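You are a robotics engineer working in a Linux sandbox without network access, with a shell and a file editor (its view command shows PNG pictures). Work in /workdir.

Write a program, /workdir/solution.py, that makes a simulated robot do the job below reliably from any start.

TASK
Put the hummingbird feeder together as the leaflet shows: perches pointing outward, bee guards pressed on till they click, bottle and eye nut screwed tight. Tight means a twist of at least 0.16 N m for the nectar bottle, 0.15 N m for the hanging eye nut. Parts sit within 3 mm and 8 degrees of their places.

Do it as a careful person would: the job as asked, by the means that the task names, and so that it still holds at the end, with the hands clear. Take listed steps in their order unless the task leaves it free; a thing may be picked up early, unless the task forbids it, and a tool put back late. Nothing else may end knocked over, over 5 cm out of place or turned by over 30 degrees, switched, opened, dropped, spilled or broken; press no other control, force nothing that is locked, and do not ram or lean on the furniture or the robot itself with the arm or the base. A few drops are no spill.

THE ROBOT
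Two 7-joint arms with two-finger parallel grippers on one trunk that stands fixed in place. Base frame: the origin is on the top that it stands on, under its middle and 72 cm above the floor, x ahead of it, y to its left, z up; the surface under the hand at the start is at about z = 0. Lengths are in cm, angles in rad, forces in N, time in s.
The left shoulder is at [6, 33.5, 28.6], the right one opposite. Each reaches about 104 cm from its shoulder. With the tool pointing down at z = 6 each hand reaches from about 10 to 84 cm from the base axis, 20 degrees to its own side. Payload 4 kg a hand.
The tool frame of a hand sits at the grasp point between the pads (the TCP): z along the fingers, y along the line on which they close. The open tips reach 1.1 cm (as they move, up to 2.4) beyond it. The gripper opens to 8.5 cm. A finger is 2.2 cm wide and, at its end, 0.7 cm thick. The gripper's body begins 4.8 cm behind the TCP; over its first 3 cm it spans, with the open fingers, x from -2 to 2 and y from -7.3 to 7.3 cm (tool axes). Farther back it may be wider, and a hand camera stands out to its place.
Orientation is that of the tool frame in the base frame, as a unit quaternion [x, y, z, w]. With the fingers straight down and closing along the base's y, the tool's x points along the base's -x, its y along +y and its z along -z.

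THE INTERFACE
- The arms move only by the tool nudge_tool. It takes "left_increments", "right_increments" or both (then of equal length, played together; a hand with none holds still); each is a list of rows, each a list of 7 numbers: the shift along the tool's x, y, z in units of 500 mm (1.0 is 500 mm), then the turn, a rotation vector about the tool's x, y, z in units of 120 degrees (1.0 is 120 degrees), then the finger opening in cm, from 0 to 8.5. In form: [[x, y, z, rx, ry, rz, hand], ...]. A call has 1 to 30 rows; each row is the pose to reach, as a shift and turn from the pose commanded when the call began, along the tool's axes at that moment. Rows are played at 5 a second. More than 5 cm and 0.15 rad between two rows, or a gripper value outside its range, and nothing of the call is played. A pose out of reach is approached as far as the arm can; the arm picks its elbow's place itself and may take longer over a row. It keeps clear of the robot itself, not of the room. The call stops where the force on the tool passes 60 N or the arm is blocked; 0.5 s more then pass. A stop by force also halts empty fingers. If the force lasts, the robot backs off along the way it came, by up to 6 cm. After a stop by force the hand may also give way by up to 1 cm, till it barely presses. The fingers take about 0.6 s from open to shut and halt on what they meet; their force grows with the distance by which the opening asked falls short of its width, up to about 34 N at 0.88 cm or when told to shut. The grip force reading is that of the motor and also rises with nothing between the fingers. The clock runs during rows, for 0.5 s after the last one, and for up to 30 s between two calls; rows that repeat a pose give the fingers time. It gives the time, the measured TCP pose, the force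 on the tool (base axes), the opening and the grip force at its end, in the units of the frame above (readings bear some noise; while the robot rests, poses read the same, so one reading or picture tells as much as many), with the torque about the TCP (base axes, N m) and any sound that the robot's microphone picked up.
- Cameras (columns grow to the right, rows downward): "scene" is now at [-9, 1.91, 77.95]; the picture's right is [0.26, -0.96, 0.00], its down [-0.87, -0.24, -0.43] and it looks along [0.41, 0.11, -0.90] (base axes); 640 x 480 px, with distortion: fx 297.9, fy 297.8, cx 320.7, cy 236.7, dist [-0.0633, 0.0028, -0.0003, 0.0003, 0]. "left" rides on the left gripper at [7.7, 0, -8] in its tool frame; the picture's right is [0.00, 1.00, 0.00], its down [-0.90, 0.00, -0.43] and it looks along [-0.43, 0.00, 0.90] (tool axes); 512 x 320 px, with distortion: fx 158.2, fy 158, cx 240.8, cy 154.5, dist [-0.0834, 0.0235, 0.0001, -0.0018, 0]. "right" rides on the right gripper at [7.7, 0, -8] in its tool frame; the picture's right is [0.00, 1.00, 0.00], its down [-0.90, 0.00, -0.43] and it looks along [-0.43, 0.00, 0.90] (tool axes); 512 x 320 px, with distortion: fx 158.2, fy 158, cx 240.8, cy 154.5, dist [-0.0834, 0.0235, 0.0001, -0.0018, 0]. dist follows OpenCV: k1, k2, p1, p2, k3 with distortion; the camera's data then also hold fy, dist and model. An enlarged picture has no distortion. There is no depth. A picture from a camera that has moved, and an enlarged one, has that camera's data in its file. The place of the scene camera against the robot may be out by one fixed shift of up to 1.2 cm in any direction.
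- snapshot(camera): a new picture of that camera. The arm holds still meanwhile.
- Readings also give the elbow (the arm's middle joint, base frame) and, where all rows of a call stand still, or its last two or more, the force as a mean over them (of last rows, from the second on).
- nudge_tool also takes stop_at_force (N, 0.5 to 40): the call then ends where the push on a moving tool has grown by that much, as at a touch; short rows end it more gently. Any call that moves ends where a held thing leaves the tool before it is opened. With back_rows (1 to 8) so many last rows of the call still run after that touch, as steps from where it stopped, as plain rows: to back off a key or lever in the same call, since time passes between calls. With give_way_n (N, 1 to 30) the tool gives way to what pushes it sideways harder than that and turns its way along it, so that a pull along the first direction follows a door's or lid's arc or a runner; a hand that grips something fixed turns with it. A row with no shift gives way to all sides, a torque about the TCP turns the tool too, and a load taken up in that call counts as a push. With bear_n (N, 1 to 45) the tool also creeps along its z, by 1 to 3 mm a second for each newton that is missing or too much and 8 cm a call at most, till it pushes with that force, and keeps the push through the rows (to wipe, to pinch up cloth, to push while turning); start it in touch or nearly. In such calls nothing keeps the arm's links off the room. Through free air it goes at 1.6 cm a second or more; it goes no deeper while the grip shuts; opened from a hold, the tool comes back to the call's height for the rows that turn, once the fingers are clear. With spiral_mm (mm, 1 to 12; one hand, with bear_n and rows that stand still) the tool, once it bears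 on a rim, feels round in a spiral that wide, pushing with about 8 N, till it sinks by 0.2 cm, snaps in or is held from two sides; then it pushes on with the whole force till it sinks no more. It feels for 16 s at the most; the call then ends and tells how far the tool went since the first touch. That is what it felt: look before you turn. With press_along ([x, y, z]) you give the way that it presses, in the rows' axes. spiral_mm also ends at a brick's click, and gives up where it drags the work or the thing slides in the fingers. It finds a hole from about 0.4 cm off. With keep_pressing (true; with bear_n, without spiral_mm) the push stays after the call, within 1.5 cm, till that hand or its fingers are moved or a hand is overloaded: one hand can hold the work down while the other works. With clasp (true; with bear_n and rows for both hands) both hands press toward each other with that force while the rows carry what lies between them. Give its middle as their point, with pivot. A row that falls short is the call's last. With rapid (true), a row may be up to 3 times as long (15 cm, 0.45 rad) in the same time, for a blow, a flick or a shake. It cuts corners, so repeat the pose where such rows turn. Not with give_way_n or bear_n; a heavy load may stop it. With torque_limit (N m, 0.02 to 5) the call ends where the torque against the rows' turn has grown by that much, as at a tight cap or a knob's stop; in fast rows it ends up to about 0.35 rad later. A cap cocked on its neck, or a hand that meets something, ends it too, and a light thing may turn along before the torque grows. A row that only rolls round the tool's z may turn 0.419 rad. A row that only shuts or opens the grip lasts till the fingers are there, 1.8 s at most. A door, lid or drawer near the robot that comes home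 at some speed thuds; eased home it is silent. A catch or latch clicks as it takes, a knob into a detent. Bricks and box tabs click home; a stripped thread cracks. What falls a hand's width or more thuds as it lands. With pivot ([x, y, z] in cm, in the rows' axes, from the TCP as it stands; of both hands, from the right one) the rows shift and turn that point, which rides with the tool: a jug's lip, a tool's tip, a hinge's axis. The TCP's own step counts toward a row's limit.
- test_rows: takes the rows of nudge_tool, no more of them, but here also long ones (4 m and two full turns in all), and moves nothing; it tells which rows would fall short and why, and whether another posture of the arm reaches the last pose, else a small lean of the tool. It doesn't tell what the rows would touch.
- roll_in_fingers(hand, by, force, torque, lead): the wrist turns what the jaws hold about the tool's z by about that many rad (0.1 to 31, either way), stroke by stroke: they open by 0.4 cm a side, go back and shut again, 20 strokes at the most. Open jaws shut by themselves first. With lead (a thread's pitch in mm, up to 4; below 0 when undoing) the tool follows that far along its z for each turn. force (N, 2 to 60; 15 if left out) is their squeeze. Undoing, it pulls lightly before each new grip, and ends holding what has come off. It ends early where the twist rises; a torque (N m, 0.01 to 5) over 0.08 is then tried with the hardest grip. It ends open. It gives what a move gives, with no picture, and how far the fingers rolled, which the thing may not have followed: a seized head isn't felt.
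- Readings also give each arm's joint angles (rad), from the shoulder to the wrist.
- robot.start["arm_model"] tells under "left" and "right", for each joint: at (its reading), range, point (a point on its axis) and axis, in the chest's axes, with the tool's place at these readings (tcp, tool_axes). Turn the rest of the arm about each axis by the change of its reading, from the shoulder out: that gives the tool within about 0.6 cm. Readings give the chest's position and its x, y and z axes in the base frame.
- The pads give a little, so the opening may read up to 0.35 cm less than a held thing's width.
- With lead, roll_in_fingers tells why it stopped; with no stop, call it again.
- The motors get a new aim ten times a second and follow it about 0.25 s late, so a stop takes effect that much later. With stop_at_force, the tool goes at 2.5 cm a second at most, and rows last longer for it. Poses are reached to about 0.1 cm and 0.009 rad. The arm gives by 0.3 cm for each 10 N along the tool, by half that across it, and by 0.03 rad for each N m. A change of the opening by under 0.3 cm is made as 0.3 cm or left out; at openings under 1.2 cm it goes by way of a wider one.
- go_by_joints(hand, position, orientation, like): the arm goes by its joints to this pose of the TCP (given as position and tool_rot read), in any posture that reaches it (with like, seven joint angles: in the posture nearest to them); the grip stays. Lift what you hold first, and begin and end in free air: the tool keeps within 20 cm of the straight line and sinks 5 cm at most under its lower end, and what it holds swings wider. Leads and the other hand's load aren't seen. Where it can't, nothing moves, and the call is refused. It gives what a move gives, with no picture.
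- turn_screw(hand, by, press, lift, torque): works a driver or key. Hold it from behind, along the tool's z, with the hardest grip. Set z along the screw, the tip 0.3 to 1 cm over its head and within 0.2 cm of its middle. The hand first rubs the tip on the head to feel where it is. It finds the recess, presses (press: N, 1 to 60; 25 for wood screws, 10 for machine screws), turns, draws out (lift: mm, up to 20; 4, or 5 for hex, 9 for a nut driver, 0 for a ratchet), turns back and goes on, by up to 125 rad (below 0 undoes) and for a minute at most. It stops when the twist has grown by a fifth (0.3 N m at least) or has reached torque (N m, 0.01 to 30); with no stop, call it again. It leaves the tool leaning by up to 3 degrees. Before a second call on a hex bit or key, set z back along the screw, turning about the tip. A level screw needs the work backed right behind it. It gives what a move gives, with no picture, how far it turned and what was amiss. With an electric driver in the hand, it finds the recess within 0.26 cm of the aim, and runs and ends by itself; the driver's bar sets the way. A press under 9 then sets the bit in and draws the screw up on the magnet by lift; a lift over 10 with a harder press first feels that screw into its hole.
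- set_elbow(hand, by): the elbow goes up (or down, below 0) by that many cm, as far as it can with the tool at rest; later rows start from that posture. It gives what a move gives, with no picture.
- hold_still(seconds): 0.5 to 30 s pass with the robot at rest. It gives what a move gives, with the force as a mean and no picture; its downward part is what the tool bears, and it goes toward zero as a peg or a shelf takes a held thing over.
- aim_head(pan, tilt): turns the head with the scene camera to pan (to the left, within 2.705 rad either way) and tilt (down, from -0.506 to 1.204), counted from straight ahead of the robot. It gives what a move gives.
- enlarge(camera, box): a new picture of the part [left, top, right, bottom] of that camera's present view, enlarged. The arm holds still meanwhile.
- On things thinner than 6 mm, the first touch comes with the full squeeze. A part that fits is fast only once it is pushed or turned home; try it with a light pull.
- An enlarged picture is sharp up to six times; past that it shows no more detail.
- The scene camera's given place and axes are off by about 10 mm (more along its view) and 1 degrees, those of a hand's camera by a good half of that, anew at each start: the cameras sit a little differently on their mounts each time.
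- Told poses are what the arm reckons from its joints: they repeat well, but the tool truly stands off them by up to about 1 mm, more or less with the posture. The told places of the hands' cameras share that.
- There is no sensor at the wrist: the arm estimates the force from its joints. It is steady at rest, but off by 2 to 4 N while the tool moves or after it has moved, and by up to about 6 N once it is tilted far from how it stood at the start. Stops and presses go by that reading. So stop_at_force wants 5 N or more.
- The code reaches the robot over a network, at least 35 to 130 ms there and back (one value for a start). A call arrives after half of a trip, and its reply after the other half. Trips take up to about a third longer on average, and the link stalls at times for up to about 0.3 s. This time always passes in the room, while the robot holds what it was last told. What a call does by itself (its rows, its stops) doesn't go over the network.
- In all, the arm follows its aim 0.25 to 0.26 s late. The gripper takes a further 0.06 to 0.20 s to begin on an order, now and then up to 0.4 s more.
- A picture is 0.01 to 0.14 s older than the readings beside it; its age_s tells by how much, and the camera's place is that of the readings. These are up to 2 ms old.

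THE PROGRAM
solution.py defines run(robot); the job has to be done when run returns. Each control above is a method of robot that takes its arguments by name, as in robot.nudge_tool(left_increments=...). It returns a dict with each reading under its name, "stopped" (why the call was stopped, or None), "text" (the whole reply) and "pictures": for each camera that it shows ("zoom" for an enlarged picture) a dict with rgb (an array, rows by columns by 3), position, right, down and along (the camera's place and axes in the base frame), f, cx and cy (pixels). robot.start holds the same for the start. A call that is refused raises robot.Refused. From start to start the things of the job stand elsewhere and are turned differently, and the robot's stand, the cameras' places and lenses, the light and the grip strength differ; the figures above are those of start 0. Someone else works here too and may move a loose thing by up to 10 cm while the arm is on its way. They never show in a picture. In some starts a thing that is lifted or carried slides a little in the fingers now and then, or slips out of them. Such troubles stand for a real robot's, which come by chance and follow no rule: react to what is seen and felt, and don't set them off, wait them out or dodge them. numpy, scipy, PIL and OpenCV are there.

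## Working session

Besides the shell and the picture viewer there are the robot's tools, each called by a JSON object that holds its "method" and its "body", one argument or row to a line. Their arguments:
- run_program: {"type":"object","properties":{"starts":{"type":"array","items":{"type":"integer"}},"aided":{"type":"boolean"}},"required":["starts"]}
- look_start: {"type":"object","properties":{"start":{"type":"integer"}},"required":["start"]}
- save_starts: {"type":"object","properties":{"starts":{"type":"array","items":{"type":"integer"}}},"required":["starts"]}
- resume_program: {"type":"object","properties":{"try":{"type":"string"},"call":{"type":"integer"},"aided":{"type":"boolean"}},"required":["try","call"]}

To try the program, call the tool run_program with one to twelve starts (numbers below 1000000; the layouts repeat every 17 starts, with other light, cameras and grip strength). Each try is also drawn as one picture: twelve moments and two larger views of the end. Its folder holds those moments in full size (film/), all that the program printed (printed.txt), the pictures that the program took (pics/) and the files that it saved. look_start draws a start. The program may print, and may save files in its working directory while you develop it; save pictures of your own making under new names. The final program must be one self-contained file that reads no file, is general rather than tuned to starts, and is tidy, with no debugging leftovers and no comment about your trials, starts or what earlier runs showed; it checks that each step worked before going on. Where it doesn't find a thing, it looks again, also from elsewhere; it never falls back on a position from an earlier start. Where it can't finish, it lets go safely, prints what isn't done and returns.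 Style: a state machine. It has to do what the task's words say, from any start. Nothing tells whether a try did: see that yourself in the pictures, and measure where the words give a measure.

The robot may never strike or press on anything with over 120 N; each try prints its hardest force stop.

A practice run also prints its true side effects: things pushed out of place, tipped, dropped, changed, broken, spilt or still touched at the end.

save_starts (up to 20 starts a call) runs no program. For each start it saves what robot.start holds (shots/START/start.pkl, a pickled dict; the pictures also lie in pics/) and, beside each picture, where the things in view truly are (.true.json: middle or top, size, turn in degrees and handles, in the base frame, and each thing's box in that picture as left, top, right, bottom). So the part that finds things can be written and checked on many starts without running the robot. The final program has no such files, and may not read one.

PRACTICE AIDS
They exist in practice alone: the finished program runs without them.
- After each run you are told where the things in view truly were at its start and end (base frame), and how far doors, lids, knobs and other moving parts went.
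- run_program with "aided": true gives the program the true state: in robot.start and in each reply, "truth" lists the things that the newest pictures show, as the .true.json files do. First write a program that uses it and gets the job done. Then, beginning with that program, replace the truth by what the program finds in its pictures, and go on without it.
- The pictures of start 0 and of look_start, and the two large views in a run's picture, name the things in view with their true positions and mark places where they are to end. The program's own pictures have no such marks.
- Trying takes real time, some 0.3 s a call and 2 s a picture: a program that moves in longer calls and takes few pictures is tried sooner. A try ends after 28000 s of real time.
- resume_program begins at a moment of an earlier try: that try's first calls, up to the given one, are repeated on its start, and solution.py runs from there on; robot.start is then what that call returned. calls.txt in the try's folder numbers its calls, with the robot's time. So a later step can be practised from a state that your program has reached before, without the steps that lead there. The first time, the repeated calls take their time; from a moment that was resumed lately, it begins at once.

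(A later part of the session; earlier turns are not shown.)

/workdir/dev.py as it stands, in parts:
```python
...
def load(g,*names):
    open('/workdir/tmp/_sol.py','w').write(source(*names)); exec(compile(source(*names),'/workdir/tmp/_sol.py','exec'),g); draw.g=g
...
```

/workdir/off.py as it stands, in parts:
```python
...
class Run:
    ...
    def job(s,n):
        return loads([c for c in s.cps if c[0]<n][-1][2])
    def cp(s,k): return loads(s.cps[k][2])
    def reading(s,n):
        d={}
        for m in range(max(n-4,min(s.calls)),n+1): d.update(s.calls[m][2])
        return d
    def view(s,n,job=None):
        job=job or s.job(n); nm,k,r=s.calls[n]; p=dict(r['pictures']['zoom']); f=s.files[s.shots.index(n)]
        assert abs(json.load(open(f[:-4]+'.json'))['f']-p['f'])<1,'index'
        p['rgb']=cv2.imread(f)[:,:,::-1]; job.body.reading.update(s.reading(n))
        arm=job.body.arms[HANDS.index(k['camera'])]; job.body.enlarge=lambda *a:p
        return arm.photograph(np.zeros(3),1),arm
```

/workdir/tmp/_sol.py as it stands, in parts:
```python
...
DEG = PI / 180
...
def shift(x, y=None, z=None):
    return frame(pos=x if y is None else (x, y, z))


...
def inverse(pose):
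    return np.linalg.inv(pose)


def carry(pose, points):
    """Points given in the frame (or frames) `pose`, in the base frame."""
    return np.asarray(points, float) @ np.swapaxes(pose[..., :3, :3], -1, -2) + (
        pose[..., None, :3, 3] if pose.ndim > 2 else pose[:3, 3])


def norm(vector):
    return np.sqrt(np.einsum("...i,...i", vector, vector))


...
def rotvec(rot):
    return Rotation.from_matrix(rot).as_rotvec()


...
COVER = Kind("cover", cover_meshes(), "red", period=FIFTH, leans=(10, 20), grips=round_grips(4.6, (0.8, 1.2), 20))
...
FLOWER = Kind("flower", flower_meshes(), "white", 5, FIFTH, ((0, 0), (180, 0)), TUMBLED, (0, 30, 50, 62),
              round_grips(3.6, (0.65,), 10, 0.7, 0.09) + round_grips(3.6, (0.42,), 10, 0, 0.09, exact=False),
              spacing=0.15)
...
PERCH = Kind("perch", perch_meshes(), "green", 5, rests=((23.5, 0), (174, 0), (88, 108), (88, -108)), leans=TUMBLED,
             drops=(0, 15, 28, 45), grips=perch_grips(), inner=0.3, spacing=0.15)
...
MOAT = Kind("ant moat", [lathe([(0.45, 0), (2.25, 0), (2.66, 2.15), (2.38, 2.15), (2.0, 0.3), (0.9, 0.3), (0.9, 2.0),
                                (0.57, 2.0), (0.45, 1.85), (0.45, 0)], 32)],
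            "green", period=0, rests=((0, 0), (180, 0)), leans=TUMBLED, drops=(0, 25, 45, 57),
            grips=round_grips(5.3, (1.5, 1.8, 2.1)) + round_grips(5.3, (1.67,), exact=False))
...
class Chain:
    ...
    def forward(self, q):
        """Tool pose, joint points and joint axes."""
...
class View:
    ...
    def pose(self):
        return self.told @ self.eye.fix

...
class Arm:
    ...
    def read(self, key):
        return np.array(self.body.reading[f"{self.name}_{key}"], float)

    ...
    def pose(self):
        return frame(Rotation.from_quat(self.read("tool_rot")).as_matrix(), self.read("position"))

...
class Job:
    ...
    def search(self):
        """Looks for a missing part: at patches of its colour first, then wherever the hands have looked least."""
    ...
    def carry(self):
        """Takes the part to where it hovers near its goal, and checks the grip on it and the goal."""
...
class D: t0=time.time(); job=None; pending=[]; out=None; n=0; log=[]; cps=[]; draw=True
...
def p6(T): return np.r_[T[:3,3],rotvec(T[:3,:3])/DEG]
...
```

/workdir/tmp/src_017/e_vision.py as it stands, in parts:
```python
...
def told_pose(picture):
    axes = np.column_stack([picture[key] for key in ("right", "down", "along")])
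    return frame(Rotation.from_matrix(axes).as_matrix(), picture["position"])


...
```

View /workdir/tmp/a.png

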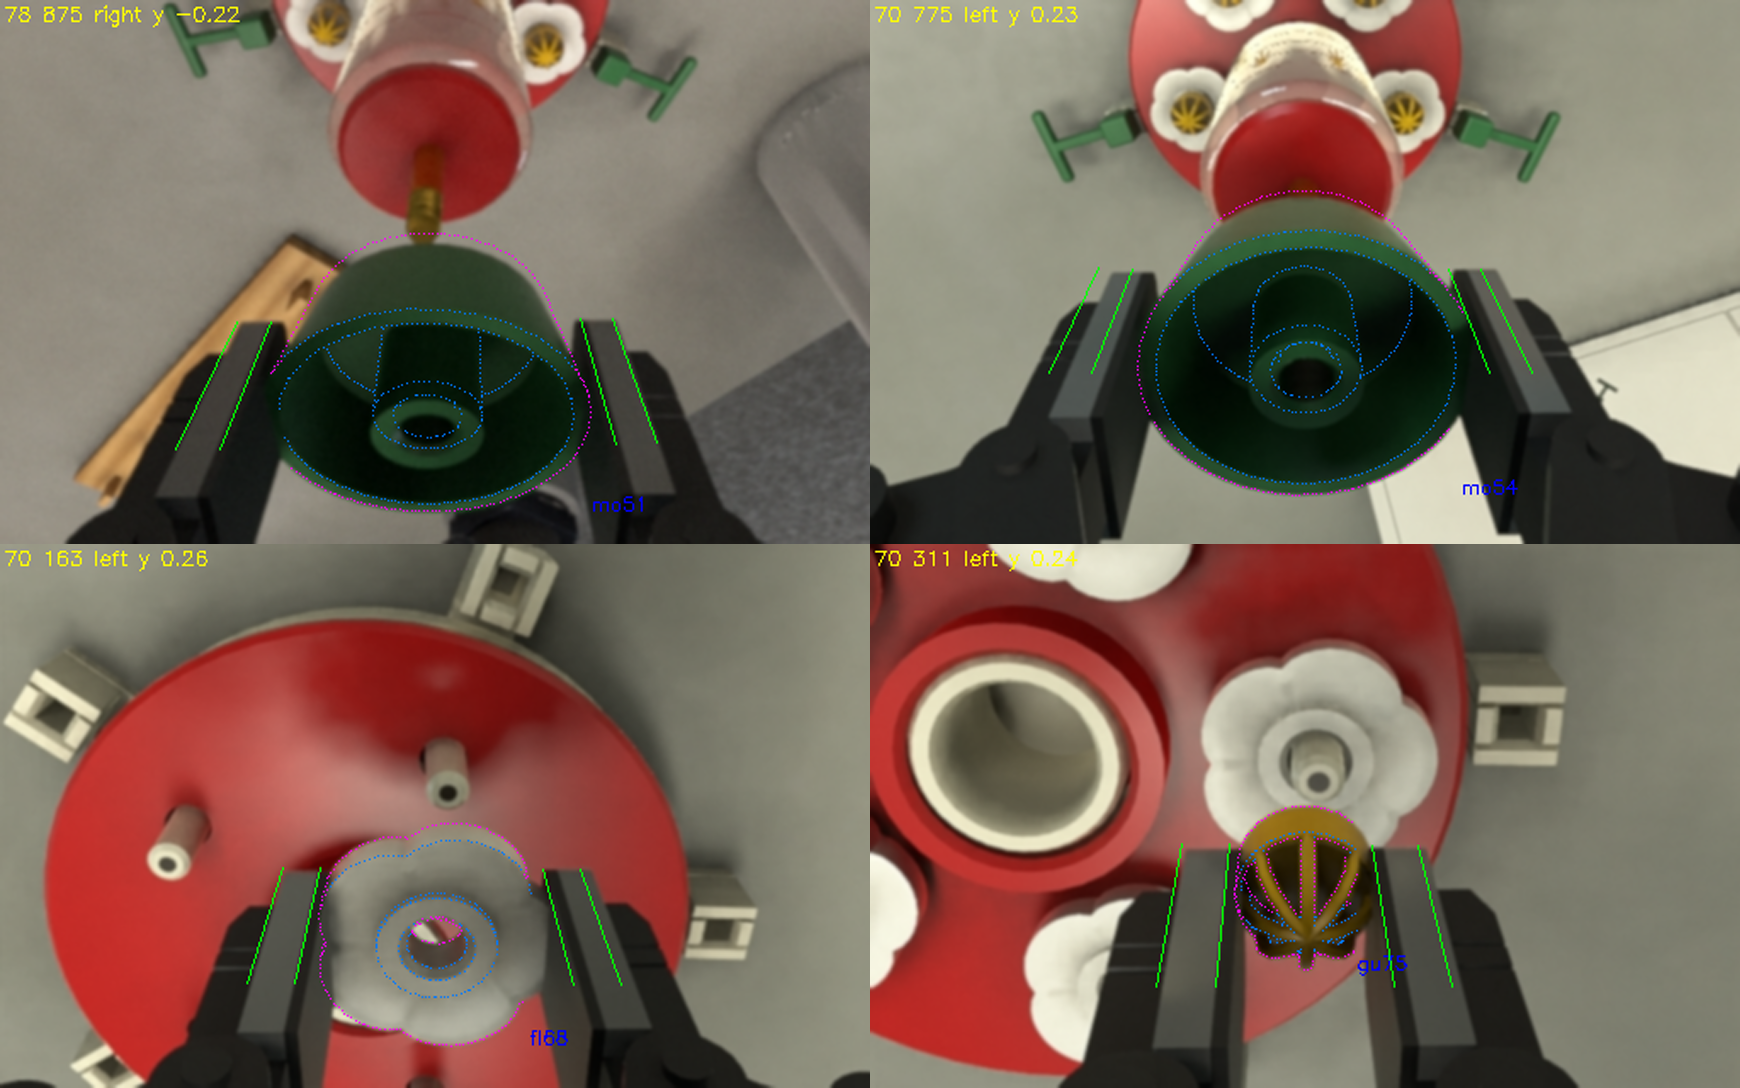

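```bash
cd /workdir && export OMP_NUM_THREADS=1 && sed -n 72,166p src/e_vision.py; cat > tmp/w7.py <<'E'
exec(open('off.py').read())
for name,ns in (('70',(27,44,163,311,775)),('78',(28,46,875))):
    R=Run('017_start'+name)
    for n in ns:
        j=R.job(n) if n>60 else R.cp(3); D.job=j; j.body.reading.update(R.reading(n)); v,arm=R.view(n,j)
        p=R.calls[n][2]['pictures']['zoom']
        print(name,n,arm.name,p6(inverse(arm.pose)@told_pose(p)@inverse(arm.mount)),p6(arm.mount),p6(arm.eye.fix), arm.load and carry(arm.hold,arm.load.solid.middle))
E
python tmp/w7.py
```

```text
class View:
    """An enlarged picture, which has no distortion, and the parts of the robot that hide things in it."""

    def __init__(self, picture, eye, screens=(), balls=None):
        self.eye, self.told, self.screens = eye, told_pose(picture), list(screens)
        self.focal, self.centre = picture["f"], np.array([picture["cx"], picture["cy"]])
        self.rgb = cv2.GaussianBlur(np.asarray(picture["rgb"], np.float32), (0, 0), 0.8)
        self.size, self.made, self.focus = np.array(self.rgb.shape[1::-1]), {}, (np.zeros(3), np.inf)
        red, yellow, light = hues(self.rgb[::4, ::4])
        grey = (np.abs(red) < 0.2) & (np.abs(yellow - 0.08) < 0.25) & (light > 3.9)
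        self.cast = (np.median(red[grey]), np.median(yellow[grey])) if grey.sum() > 300 else (0.0, 0.1)
        self.depth = np.full(self.rgb.shape[:2], np.inf, np.float32)
        if balls is not None:
            local = self.local(balls[:, :3])
            for k in np.argsort(-local[:, 2]):
                if local[k, 2] > balls[k, 3] + 1:
                    ring = cross(unit(local[k]), [(np.cos(a), np.sin(a), 0) for a in np.arange(12) * PI / 6])
                    corners = np.clip(self.pixels(local[k] + unit(ring) * balls[k, 3]), -9999, 9999)
                    cv2.fillConvexPoly(self.depth, corners.astype(np.int32), float(local[k, 2]))

    def around(self, point, radius, fineness=np.inf):
        """The part of the picture about a point, with at most `fineness` pixels per cm."""
        scale, middle = self.scale(point), self.project(point)
        low = np.clip(middle - 1.3 * radius * scale, 0, self.size - 24).astype(int)
        high = np.clip(middle + 1.3 * radius * scale, low + 24, self.size).astype(int)
        ratio = min(1.0, max(fineness / scale, 16 / (high - low).min()))
        part, window = copy.copy(self), np.s_[low[1]:high[1], low[0]:high[0]]
        part.rgb = cv2.resize(self.rgb[window], None, fx=ratio, fy=ratio, interpolation=cv2.INTER_AREA)
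        part.size, part.made = np.array(part.rgb.shape[1::-1]), {}
        part.depth = cv2.resize(self.depth[window], tuple(part.size), interpolation=cv2.INTER_NEAREST)
        part.focal, part.centre = self.focal * ratio, (self.centre - low + 0.5) * ratio - 0.5
        return part

    def focused(self, point, radius):
        """The same view, in which only the edges within a radius of a point count."""
        part = self.around(point, radius + 1, 45)
        part.focus = point, radius
        return part

    @property
    def pose(self):
        return self.told @ self.eye.fix

    def local(self, points):
        return carry(inverse(self.pose), points)

    def pixels(self, local):
        return local[..., :2] / np.maximum(local[..., 2:], 1e-3) * self.focal + self.centre

    def project(self, points):
        return self.pixels(self.local(points))

    def scale(self, point):
        """Pixels per cm at a point."""
        return self.focal / max(self.local(point)[2], 1.0)

    def rays(self, pixels):
        flat = (np.asarray(pixels, float) - self.centre) / self.focal
        return np.concatenate([flat, np.ones_like(flat[..., :1])], -1) @ self.pose[:3, :3].T

    def on_level(self, pixels, height):
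        rays, origin = self.rays(pixels), self.pose[:3, 3]
        return origin + rays * (height - origin[2]) / np.minimum(rays[..., 2:], -1e-3)

    def shows(self, pixels, margin=2):
        return ((pixels > margin) & (pixels < self.size - 1 - margin)).all(axis=-1)

    def open_to(self, points):
        """Which points lie in the picture, with no arm in front of them."""
        local = self.local(points)
        pixels = self.pixels(local)
        cells = np.clip(pixels, 0, self.size - 1).astype(int)
        return (self.shows(pixels, 3) & (local[..., 2] > 2) & (norm(points - self.focus[0]) < self.focus[1])
                & (local[..., 2] < self.depth[cells[..., 1], cells[..., 0]]))

    def slopes(self, shrink=1):
        """The relative slopes of three tones along the columns and the rows of the shrunk picture."""
        if shrink not in self.made:
            tone = self.rgb @ np.float32([[0.3, 0.5, 0.2], [0.9, -0.9, 0.0], [0.3, 0.3, -0.6]]).T
            if shrink > 1:
                tone = cv2.GaussianBlur(tone, (0, 0), 0.45 * shrink)[::shrink, ::shrink]
            light = cv2.GaussianBlur(tone[..., 0], (0, 0), max(8 / shrink, 3))[..., None] + 20
            self.made[shrink] = [cv2.Sobel(tone, cv2.CV_32F, dx, 1 - dx, scale=1 / 8) / light for dx in (1, 0)]
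        return self.made[shrink]

    def field(self, shrink):
        """Edge directions (as doubled angles) times their distinctness, in the shrunk picture."""
        if ("field", shrink) not in self.made:
            gx, gy = self.slopes(shrink)
            doubled = np.dstack([(gx * gx - gy * gy).sum(axis=2), (2 * gx * gy).sum(axis=2)])
            self.made["field", shrink] = doubled / (norm(doubled)[..., None] + np.float32(0.035 ** 2))
        return self.made["field", shrink]

70 27 right [-0.17  0.15  0.05 -0.03 -0.11  0.02] [  7.78  -0.07  -8.02 -19.96 -19.92  88.18] [-0.19  0.01 -0.52  0.01  0.61 -0.07] None
70 44 left [ 0.1  -0.23  0.11  0.17  0.07 -0.03] [  7.71   0.12  -8.08 -20.04 -19.92  88.24] [-0.18  0.61  0.08  0.48  0.56 -0.14] None
70 163 left [ 0.07 -0.14 -0.04  0.05 -0.01  0.01] [  7.71   0.12  -8.08 -20.04 -19.92  88.24] [-0.18  0.61  0.08  0.48  0.56 -0.14] [-0.07  0.26  2.1 ]
70 311 left [ 0.05 -0.17 -0.03  0.02  0.06  0.01] [  7.71   0.12  -8.08 -20.04 -19.92  88.24] [-0.18  0.61  0.08  0.48  0.56 -0.14] [0.43 0.25 1.85]
70 775 left [ 0.04  0.   -0.02 -0.04 -0.07 -0.  ] [  7.71   0.12  -8.08 -20.04 -19.92  88.24] [-0.18  0.61  0.08  0.48  0.56 -0.14] [-0.19  0.25  1.44]
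78 28 right [-0.07  0.2  -0.04 -0.29 -0.02 -0.09] [  7.79  -0.06  -7.99 -19.86 -20.    88.33] [ 0.38 -0.6   0.5   0.65  0.84  0.48] None
78 46 left [-0.11 -0.21  0.   -0.1  -0.08 -0.01] [  7.76   0.12  -8.1  -19.93 -19.99  88.28] [ 0.14  0.13 -0.19 -0.58 -0.14 -0.3 ] None
78 875 right [-0.13  0.24 -0.02 -0.2   0.02 -0.11] [  7.79  -0.06  -7.99 -19.86 -20.    88.33] [ 0.38 -0.6   0.5   0.65  0.84  0.48] [ 0.11 -0.21  1.78]
```

```bash
cd /workdir && export OMP_NUM_THREADS=1 && cat > tmp/w8.py <<'E'
exec(open('off.py').read())
np.set_printoptions(precision=3)
for name in ('70','78','80'):
    R=Run('017_start'+name); j=R.cp(3)
    for arm in j.body.arms:
        rows=[]
        for n in R.shots:
            nm,k,r=R.calls[n]
            if k['camera']!=arm.name: continue
            j.body.reading.update(R.reading(n)); T=arm.pose; C=told_pose(r['pictures']['zoom']); K=arm.chain.forward(arm.q)[0]
            rows.append((T,C,K,arm.name+'_position' in r,n))
        T=np.array([r[0] for r in rows]);C=np.array([r[1] for r in rows]);K=np.array([r[2] for r in rows])
        A=np.concatenate([T[:,:3,:3],np.broadcast_to(np.eye(3),(len(T),3,3))],2).reshape(-1,6); b=(C-T)[:,:3,3].ravel()
        x=np.linalg.lstsq(A,b,rcond=None)[0]; x0=np.linalg.lstsq(A[:,:3],b,rcond=None)[0]
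        print(name,arm.name,len(rows),'has readings',rows[5][3],'tool-only',x0,(A[:,:3]@x0-b).std(),'both',x,(A@x-b).std())
        rv=rotvec((inverse(T)@C@inverse(arm.mount))[:,:3,:3])/DEG; print('   rot',rv.mean(0),rv.std(0))
        if name=='70' and arm.name=='left':
            for r in rows[20:44]: print('   ',r[4],(r[1]-r[0]@shift(7.7,0,-8))[:3,3],(inverse(r[0])@r[1])[:3,3],(r[2]-r[0])[:3,3],r[0][:3,3])
print([k for k in R.calls[R.shots[20]][2]]); print(R.calls[R.shots[20]][2]['text'][:600])
E
python tmp/w8.py
```

```text
70 left 170 has readings False tool-only [ 7.727 -0.022 -8.09 ] 0.05817946297432486 both [ 7.693  0.004 -7.989 -0.019  0.11   0.104] 0.01801641057347558
   rot [0.056 0.001 0.005] [0.07  0.044 0.051]
    110 [-0.007  0.108  0.075] [ 7.734 -0.097 -8.083] [0.087 0.054 0.021] [27.83 49.37 16.09]
    114 [-0.027  0.116  0.092] [ 7.725  0.087 -8.121] [ 0.014 -0.002 -0.004] [ 21.47 -11.31  15.52]
    117 [-0.027  0.112  0.094] [ 7.709  0.112 -8.097] [-0.033  0.023 -0.012] [27.18 -5.28 16.43]
    120 [-0.04   0.077  0.096] [ 7.723  0.076 -8.102] [0.051 0.022 0.05 ] [36.3  49.09 16.27]
    124 [-0.028  0.117  0.075] [ 7.759  0.105 -8.075] [ 0.023  0.061 -0.015] [36.25 49.16  7.68]
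    132 [-0.038  0.067  0.075] [ 7.765  0.041 -8.075] [-0.019  0.008 -0.001] [43.62 16.76 11.38]
    133 [-0.038  0.067  0.075] [ 7.765  0.041 -8.075] [-0.019  0.008 -0.001] [43.62 16.76 11.38]
    136 [-0.023  0.115  0.109] [ 7.776  0.091 -8.108] [ 0.056 -0.024  0.009] [36.43 20.26  9.32]
    142 [-0.012  0.129  0.076] [ 7.771  0.108 -8.075] [ 0.06  -0.05   0.025] [36.5  20.23  9.7 ]
    143 [-0.002  0.129  0.086] [ 7.763  0.113 -8.085] [ 0.06  -0.05   0.025] [36.5  20.23  9.7 ]
    146 [-0.016  0.108  0.11 ] [ 7.765 -0.068 -8.123] [-0.034  0.036  0.011] [18.18  0.51 16.08]
    147 [-0.016  0.108  0.12 ] [ 7.764 -0.068 -8.133] [-0.034  0.036  0.011] [18.18  0.51 16.08]
    151 [-0.014  0.132  0.09 ] [ 7.825 -0.044 -8.09 ] [-0.043  0.016 -0.023] [18.28  0.32  7.6 ]
    159 [-0.008  0.107  0.078] [ 7.805 -0.025 -8.078] [0.038 0.005 0.012] [38.36 21.84 11.11]
    160 [-0.008  0.107  0.068] [ 7.805 -0.025 -8.068] [0.038 0.005 0.012] [38.36 21.84 11.11]
    163 [-0.002  0.085  0.121] [ 7.784 -0.013 -8.121] [-0.032 -0.027 -0.032] [38.42 23.72  9.11]
    169 [-0.003  0.125  0.088] [ 7.824 -0.021 -8.087] [-0.04   0.034 -0.049] [38.7  24.68  9.99]
    170 [-0.003  0.125  0.088] [ 7.824 -0.021 -8.087] [-0.04   0.034 -0.049] [38.7  24.68  9.99]
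    173 [-0.01   0.114  0.092] [ 7.786  0.048 -8.108] [ 0.063 -0.022  0.053] [56.06 -0.69 16.1 ]
    176 [-0.024  0.08   0.095] [ 7.763 -0.023 -8.108] [0.085 0.043 0.018] [ 42.63 -10.58  16.03]
    177 [-0.034  0.08   0.105] [ 7.761 -0.033 -8.118] [0.085 0.043 0.018] [ 42.63 -10.58  16.03]
    181 [-0.018  0.086  0.099] [ 7.784 -0.026 -8.099] [-0.042 -0.004 -0.021] [ 42.78 -10.46   7.5 ]
    188 [0.029 0.107 0.08 ] [ 7.81   0.013 -8.08 ] [ 0.071 -0.064  0.011] [36.89 13.   11.07]
    189 [0.039 0.107 0.08 ] [ 7.811  0.022 -8.08 ] [ 0.071 -0.064  0.011] [36.89 13.   11.07]
70 right 49 has readings False tool-only [ 7.695 -0.02  -7.993] 0.05089681699951281 both [ 7.69   0.001 -8.003 -0.112 -0.057 -0.002] 0.015951224298416472
   rot [-0.02  -0.053  0.042] [0.06  0.054 0.049]
78 left 148 has readings False tool-only [ 7.664 -0.004 -8.1  ] 0.06919693394811348 both [ 7.691 -0.002 -7.992 -0.042  0.116  0.11 ] 0.016653680348116064
   rot [-0.078 -0.005 -0.003] [0.08  0.057 0.05 ]
78 right 112 has readings False tool-only [ 7.699  0.038 -7.998] 0.05306184646244866 both [ 7.692 -0.002 -7.996 -0.108 -0.087  0.007] 0.01672788555368435
   rot [-0.116 -0.051 -0.057] [0.083 0.071 0.044]
80 left 166 has readings False tool-only [ 7.704  0.012 -8.071] 0.056723657042540516 both [ 7.694 -0.    -7.988  0.069 -0.059  0.088] 0.017903562630452976
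   rot [-0.133 -0.114 -0.045] [0.101 0.122 0.052]
80 right 65 has readings False tool-only [ 7.686 -0.031 -7.998] 0.040179009032452286 both [ 7.694  0.002 -8.004  0.044  0.094  0.002] 0.017115525904514338
   rot [-0.142 -0.036 -0.062] [0.095 0.087 0.053]
['stopped', 'text', '1.20 times; it has an f, cx and cy of its own', 'pictures']
1.20 times; it has an f, cx and cy of its own
```

```bash
cd /workdir && export OMP_NUM_THREADS=1 && cat > tmp/w9.py <<'E'
exec(open('off.py').read())
import re
np.set_printoptions(precision=3)
G=[];SP=collections.defaultdict(list);M=[]
for d in sorted(glob.glob('runs/01[5-7]_*')):
    R=Run(d[5:]); j=R.cp(3); B={}
    for arm in j.body.arms:
        rows=[]
        for n in R.shots:
            nm,k,r=R.calls[n]
            if k['camera']!=arm.name: continue
            j.body.reading.update(R.reading(n)); rows.append((arm.pose,told_pose(r['pictures']['zoom'])))
        T,C=map(np.array,zip(*rows))
        A=np.concatenate([T[:,:3,:3],np.broadcast_to(np.eye(3),(len(T),3,3))],2).reshape(-1,6); b=(C-T)[:,:3,3].ravel()
        x=np.linalg.lstsq(A,b,rcond=None)[0]; B[arm.name]=x[3:]; M.append(x)
    blocks=re.split(r'\n(?=\[\d+\] #)',open(d+'/log.txt').read())
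    for k,(n,name,b) in enumerate(R.cps[:-1]):
        if name!='insert': continue
        j=R.cp(k); arm=j.plan.arm; bias=B[arm.name]; err=bias+arm.pose[:3,:3]@(np.array([7.7,0,-8])-arm.mount[:3,3])
        g=re.search(r'gauge (\S+)',blocks[k])
        if g: G.append((float(g[1]),bias[2],err[2]))
        if '017' in d: SP[j.part.kind.name].append((norm(err[:2]),'spiral ' in blocks[k]))
        rel=re.search(r'release at \[(.*)\]',blocks[k])
        if rel and j.part.kind in(FLOWER,PERCH,COVER,MOAT): SP['z'+j.part.kind.name].append((*np.array(rel[1].split(),float),*err,*bias,'spiral ' in blocks[k]))
M=np.array(M); print('mount',M.mean(0),M.std(0),np.abs(M-M.mean(0)).max(0))
G=np.array(G); print('gauge',G.mean(0),G.std(0),np.corrcoef(G.T)[0])
for k,v in SP.items():
    v=np.array(v,float)
    if k[0]=='z':
        s=v[:,9]>0
        print(k,len(v),'z mean/sd',v[:,2].mean().round(3),v[:,2].std().round(3),'corr z',np.corrcoef(v[:,2],v[:,5])[0,1].round(2),np.corrcoef(v[:,2],v[:,8])[0,1].round(2),'spiralled xy corr',np.corrcoef(v[s,:2].ravel(),v[s,3:5].ravel())[0,1].round(2))
    else: print(k,[(lo,int((m:=(v[:,0]>=lo)&(v[:,0]<lo+.08)).sum()),int(v[m,1].sum())) for lo in (0,.08,.16,.24)])
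E
python tmp/w9.py 2>&1 | grep -v Warn
```

```text
mount [ 7.693  0.    -7.986  0.001  0.01   0.049] [0.038 0.003 0.044 0.079 0.078 0.045] [0.275 0.014 0.258 0.14  0.143 0.079]
gauge [-0.148  0.048  0.056] [0.167 0.046 0.084] [ 1.     0.424 -0.121]
zcover 36 z mean/sd -0.004 0.053 corr z -0.24 0.01 spiralled xy corr -0.8
zflower 176 z mean/sd -0.002 0.061 corr z 0.03 0.34 spiralled xy corr -0.05
zperch 137 z mean/sd 0.072 0.084 corr z -0.16 0.28 spiralled xy corr -0.41
zant moat 25 z mean/sd -0.024 0.064 corr z -0.09 0.11 spiralled xy corr -0.45
cover [(0, 4, 0), (0.08, 6, 2), (0.16, 1, 0), (0.24, 1, 1)]
flower [(0, 12, 1), (0.08, 25, 7), (0.16, 19, 5), (0.24, 4, 2)]
bee guard [(0, 18, 2), (0.08, 15, 1), (0.16, 18, 9), (0.24, 5, 2)]
perch [(0, 14, 1), (0.08, 16, 0), (0.16, 22, 5), (0.24, 3, 0)]
bottle [(0, 3, 0), (0.08, 2, 0), (0.16, 7, 2), (0.24, 0, 0)]
ant moat [(0, 3, 1), (0.08, 3, 0), (0.16, 5, 4), (0.24, 1, 0)]
eye nut [(0, 0, 0), (0.08, 3, 0), (0.16, 8, 0), (0.24, 0, 0)]
```

```bash
cd /workdir && wc -l src/*.py && cat src/g_robot.py
```

```text
   124 src/a_frames.py
   109 src/b_solids.py
   193 src/c_parts.py
   185 src/d_kin.py
   403 src/e_vision.py
   364 src/f_finding.py
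   197 src/g_robot.py
   197 src/h_world.py
   439 src/i_plan.py
   708 src/j_job.py
  2919 total


# ---------------------------------------------------------------- the robot

BACK = 5.0
GIVE = 0.03
PARK = np.array([0.0, -0.1, 0.0, 1.0, 0.0, 1.5, 0.0])


class Arm:
    """One arm, its camera and what it holds."""

    def __init__(self, name, body, start):
        self.name, self.body, self.eye = name, body, Eye()
        self.chain = Chain(start["arm_model"][name], frame(np.transpose(start["chest axes"]), start["chest position"]))
        self.column = column_balls(self.chain)
        picture = start["pictures"][name]
        self.lens = np.array([[picture["f"], 0, picture["cx"]], [0, picture["fy"], picture["cy"]], [0, 0, 1]])
        self.distortion, self.size = np.array(picture["dist"], float), np.array(picture["rgb"].shape[1::-1])
        self.mount = inverse(self.pose) @ told_pose(picture)
        self.opening, self.load, self.hold, self.held_width = OPEN, None, None, 0.0
        self.home = PARK

    def read(self, key):
        return np.array(self.body.reading[f"{self.name}_{key}"], float)

    @property
    def q(self):
        return self.read("joint angles")

    @property
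    def pose(self):
        return frame(Rotation.from_quat(self.read("tool_rot")).as_matrix(), self.read("position"))

    @property
    def width(self):
        return round(float(np.clip(self.read("grip_width"), 0, OPEN)), 1)

    @property
    def other(self):
        return self.body.arms[1 - self.body.arms.index(self)]

    @property
    def twist(self):
        """The torque against a clockwise turn about the upright."""
        return self.read("ft_torque")[2]

    @property
    def parked(self):
        return self.is_at(self.parking(self.q))

    def parking(self, q):
        """The posture that has the arm out of the way, with the hand rolled as in another one."""
        return np.r_[self.home[:6], q[6]]

    def is_at(self, q):
        """Whether the arm stands in a posture, but for a little swivel."""
        points = self.chain.forward([self.q, q])[1]
        return norm(points[0] - points[1]).max() < 2.5 and np.abs(self.q - q)[3:].max() < 0.25

    def balls(self, q):
        tool, points, _ = self.chain.forward(q)
        return np.vstack([link_balls(points), moved_balls(tool, hand_balls(self.width))])

    def glide(self, poses, **options):
        """Moves the tool through poses; returns the last reply, which tells if it was stopped."""
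        for first in range(0, len(poses), 30):
            local = inverse(self.pose) @ np.array(poses[first:first + 30])
            rows = np.column_stack([local[:, :3, 3] / 50, rotvec(local[:, :3, :3]) / (2 * PI / 3),
                                    np.full(len(local), self.opening)])
            reply = self.body.call("nudge_tool", **{self.name + "_increments": rows.tolist()}, **options)
            if reply["stopped"]:
                break
        return reply

    def line(self, target, step=1.5, **options):
        return self.glide(between(self.pose, target, step), **options)

    def grip(self, opening):
        self.opening = float(np.clip(opening, 0, OPEN))
        self.glide([self.pose])

    def take(self, part, hold):
        """Notes a part as held, at a pose in the tool frame."""
        self.load, self.hold, self.held_width = part, hold, self.width

    @property
    def cargo(self):
        """The balls that stand for the load in the tool frame, in a list that is empty without a load."""
        return [moved_balls(self.hold, self.load.kind.balls)] if self.load else []

    @property
    def lost_load(self):
        return bool(self.load) and self.width < max(self.held_width - 0.35, 0.15)

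    def check_load(self):
        if self.lost_load:
            raise Trouble(f"the {self.load.kind.name} slipped out of the fingers")

    def measure_load(self, view, others):
        """Finds out from a view how the load sits in the fingers; tells whether it was seen."""
        load = self.load
        tool, tried = load.pose @ inverse(self.hold), []
        view = view.around(load.middle, load.solid.radius + 1.5, 60 / load.solid.radius + 20)
        for swivel in (0, 0.3, -0.3, 0.6, -0.6, 0.9, -0.9):
            trial = Thing(load.kind, tool @ turn_about(Y * swivel, Z * (tip_reach(self.width) - 0.4)) @ self.hold)
            trial.expect(HELD, tool[:3, :3])
            slide(view, trial, 0.8, others, level=False)
            if swivel or norm(trial.pose[:3, 3] - load.pose[:3, 3]) > 0.25:
                trial.expect(LOOSE, tool[:3, :3])
            fit([trial], [view], reaches_for(view, trial, 0.15), others)
            tried.append(trial)
            if trial.score > SURE:
                break
        best = max(tried, key=lambda trial: trial.score)
        if best.score > 0.38:
            load.pose, load.score, self.hold = best.pose, best.score, inverse(tool) @ best.pose
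        return best.score > 0.38

    def bear(self, force, poses=(), **options):
        """Pushes straight down with a force, standing still or moving through poses."""
        return self.glide(poses or [self.pose] * 5, bear_n=force, press_along=(-self.pose[2, :3]).tolist(), **options)

    def ease(self):
        """Takes the push off the tool."""
        self.line(shift(Z * GIVE * max(self.read("contact_force")[2], 0)) @ self.pose)

    def orbit(self, axis, by, step=0.14):
        """Poses that turn the tool clockwise, seen from above, about an upright axis."""
        return [turn_about(-Z * part, axis) @ self.pose for part in np.linspace(0, by, int(abs(by) / step) + 2)[1:]]

    def roll(self, by, step=0.4):
        """Poses that turn the tool about its own axis, clockwise as the hand sees it."""
        return [self.pose @ turn(Z * part) for part in np.linspace(0, by, int(abs(by) / step) + 2)[1:]]

    def rolled_since(self, pose):
        return (heading(inverse(pose) @ self.pose) + 0.5) % (2 * PI) - 0.5

    def release(self, opening):
        """Lets go of the load and backs off."""
        self.load.pose = self.pose @ self.hold
        self.load = None
        self.grip(opening)
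        self.line(self.pose @ shift(0, 0, -BACK), 1.0)

    def swing_to(self, q):
        """Goes to a posture by the joints or, if the robot will not do that, along the same way with the tool."""
        tool = self.chain.forward(q)[0]
        try:
            return self.body.call("go_by_joints", hand=self.name, position=tool[:3, 3].tolist(),
                                  orientation=Rotation.from_matrix(tool[:3, :3]).as_quat().tolist(), like=q.tolist())
        except Trouble:
            return self.glide(self.chain.forward(np.linspace(self.q, q, int(np.abs(q - self.q).max() / 0.03) + 2))[0][1:])

    def photograph(self, point, radius):
        """An enlarged view of the things within a radius of a point."""
        local = carry(inverse(self.pose @ self.mount @ self.eye.fix), point)
        pixel = cv2.projectPoints(local[None], np.zeros(3), np.zeros(3), self.lens, self.distortion)[0].ravel()
        half = np.clip(self.lens[0, 0] * radius / max(local[2], 1) / self.size[1], 1 / 12, 0.5) * self.size
        corner = np.clip(pixel - half, 0, self.size - 2 * half)
        picture = self.body.enlarge(self.name, np.r_[corner, corner + 2 * half])
        tool = told_pose(picture) @ inverse(self.mount)
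        if self.load:
            self.load.pose = tool @ self.hold
        return View(picture, self.eye, [(solid, tool) for solid in hand_screens(self.width)],
                    np.vstack([self.body.trunk, self.other.balls(self.other.q)]))


class Body:
    """The link to the robot, with its latest readings."""

    def __init__(self, robot):
        self.robot, self.reading, self.eye = robot, dict(robot.start), Eye(1.3, 0.017)
        self.pan, self.clicks = robot.start["head pan, tilt"][0], 0
        self.arms = [Arm(name, self, robot.start) for name in HANDS]
        self.trunk = np.vstack([MAST, *(arm.column for arm in self.arms)])

    def call(self, control, **arguments):
        try:
            reply = getattr(self.robot, control)(**arguments)
        except self.robot.Refused as refusal:
            raise Trouble(f"{control} was refused: {refusal}") from None
        self.reading.update(reply)
        self.clicks += any(sound in str(reply.get("heard")) for sound in ("snap", "click"))
        return reply

    def rest(self):
        self.call("hold_still", seconds=0.5)

    def enlarge(self, camera, box):
        return self.call("enlarge", camera=camera, box=[int(round(edge)) for edge in box])["pictures"]["zoom"]

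    def overview(self, aside=0.0):
        """The scene camera's whole view, put together from enlarged parts."""
        self.call("aim_head", pan=float(self.pan + aside), tilt=1.15)
        tiles = [self.enlarge("scene", (left, top, left + 224, top + 168)) for top in (0, 156, 312) for left in (0, 208, 416)]
        return View(stitch(tiles), self.eye, balls=np.vstack([self.trunk, *(arm.balls(arm.q) for arm in self.arms)]))
```

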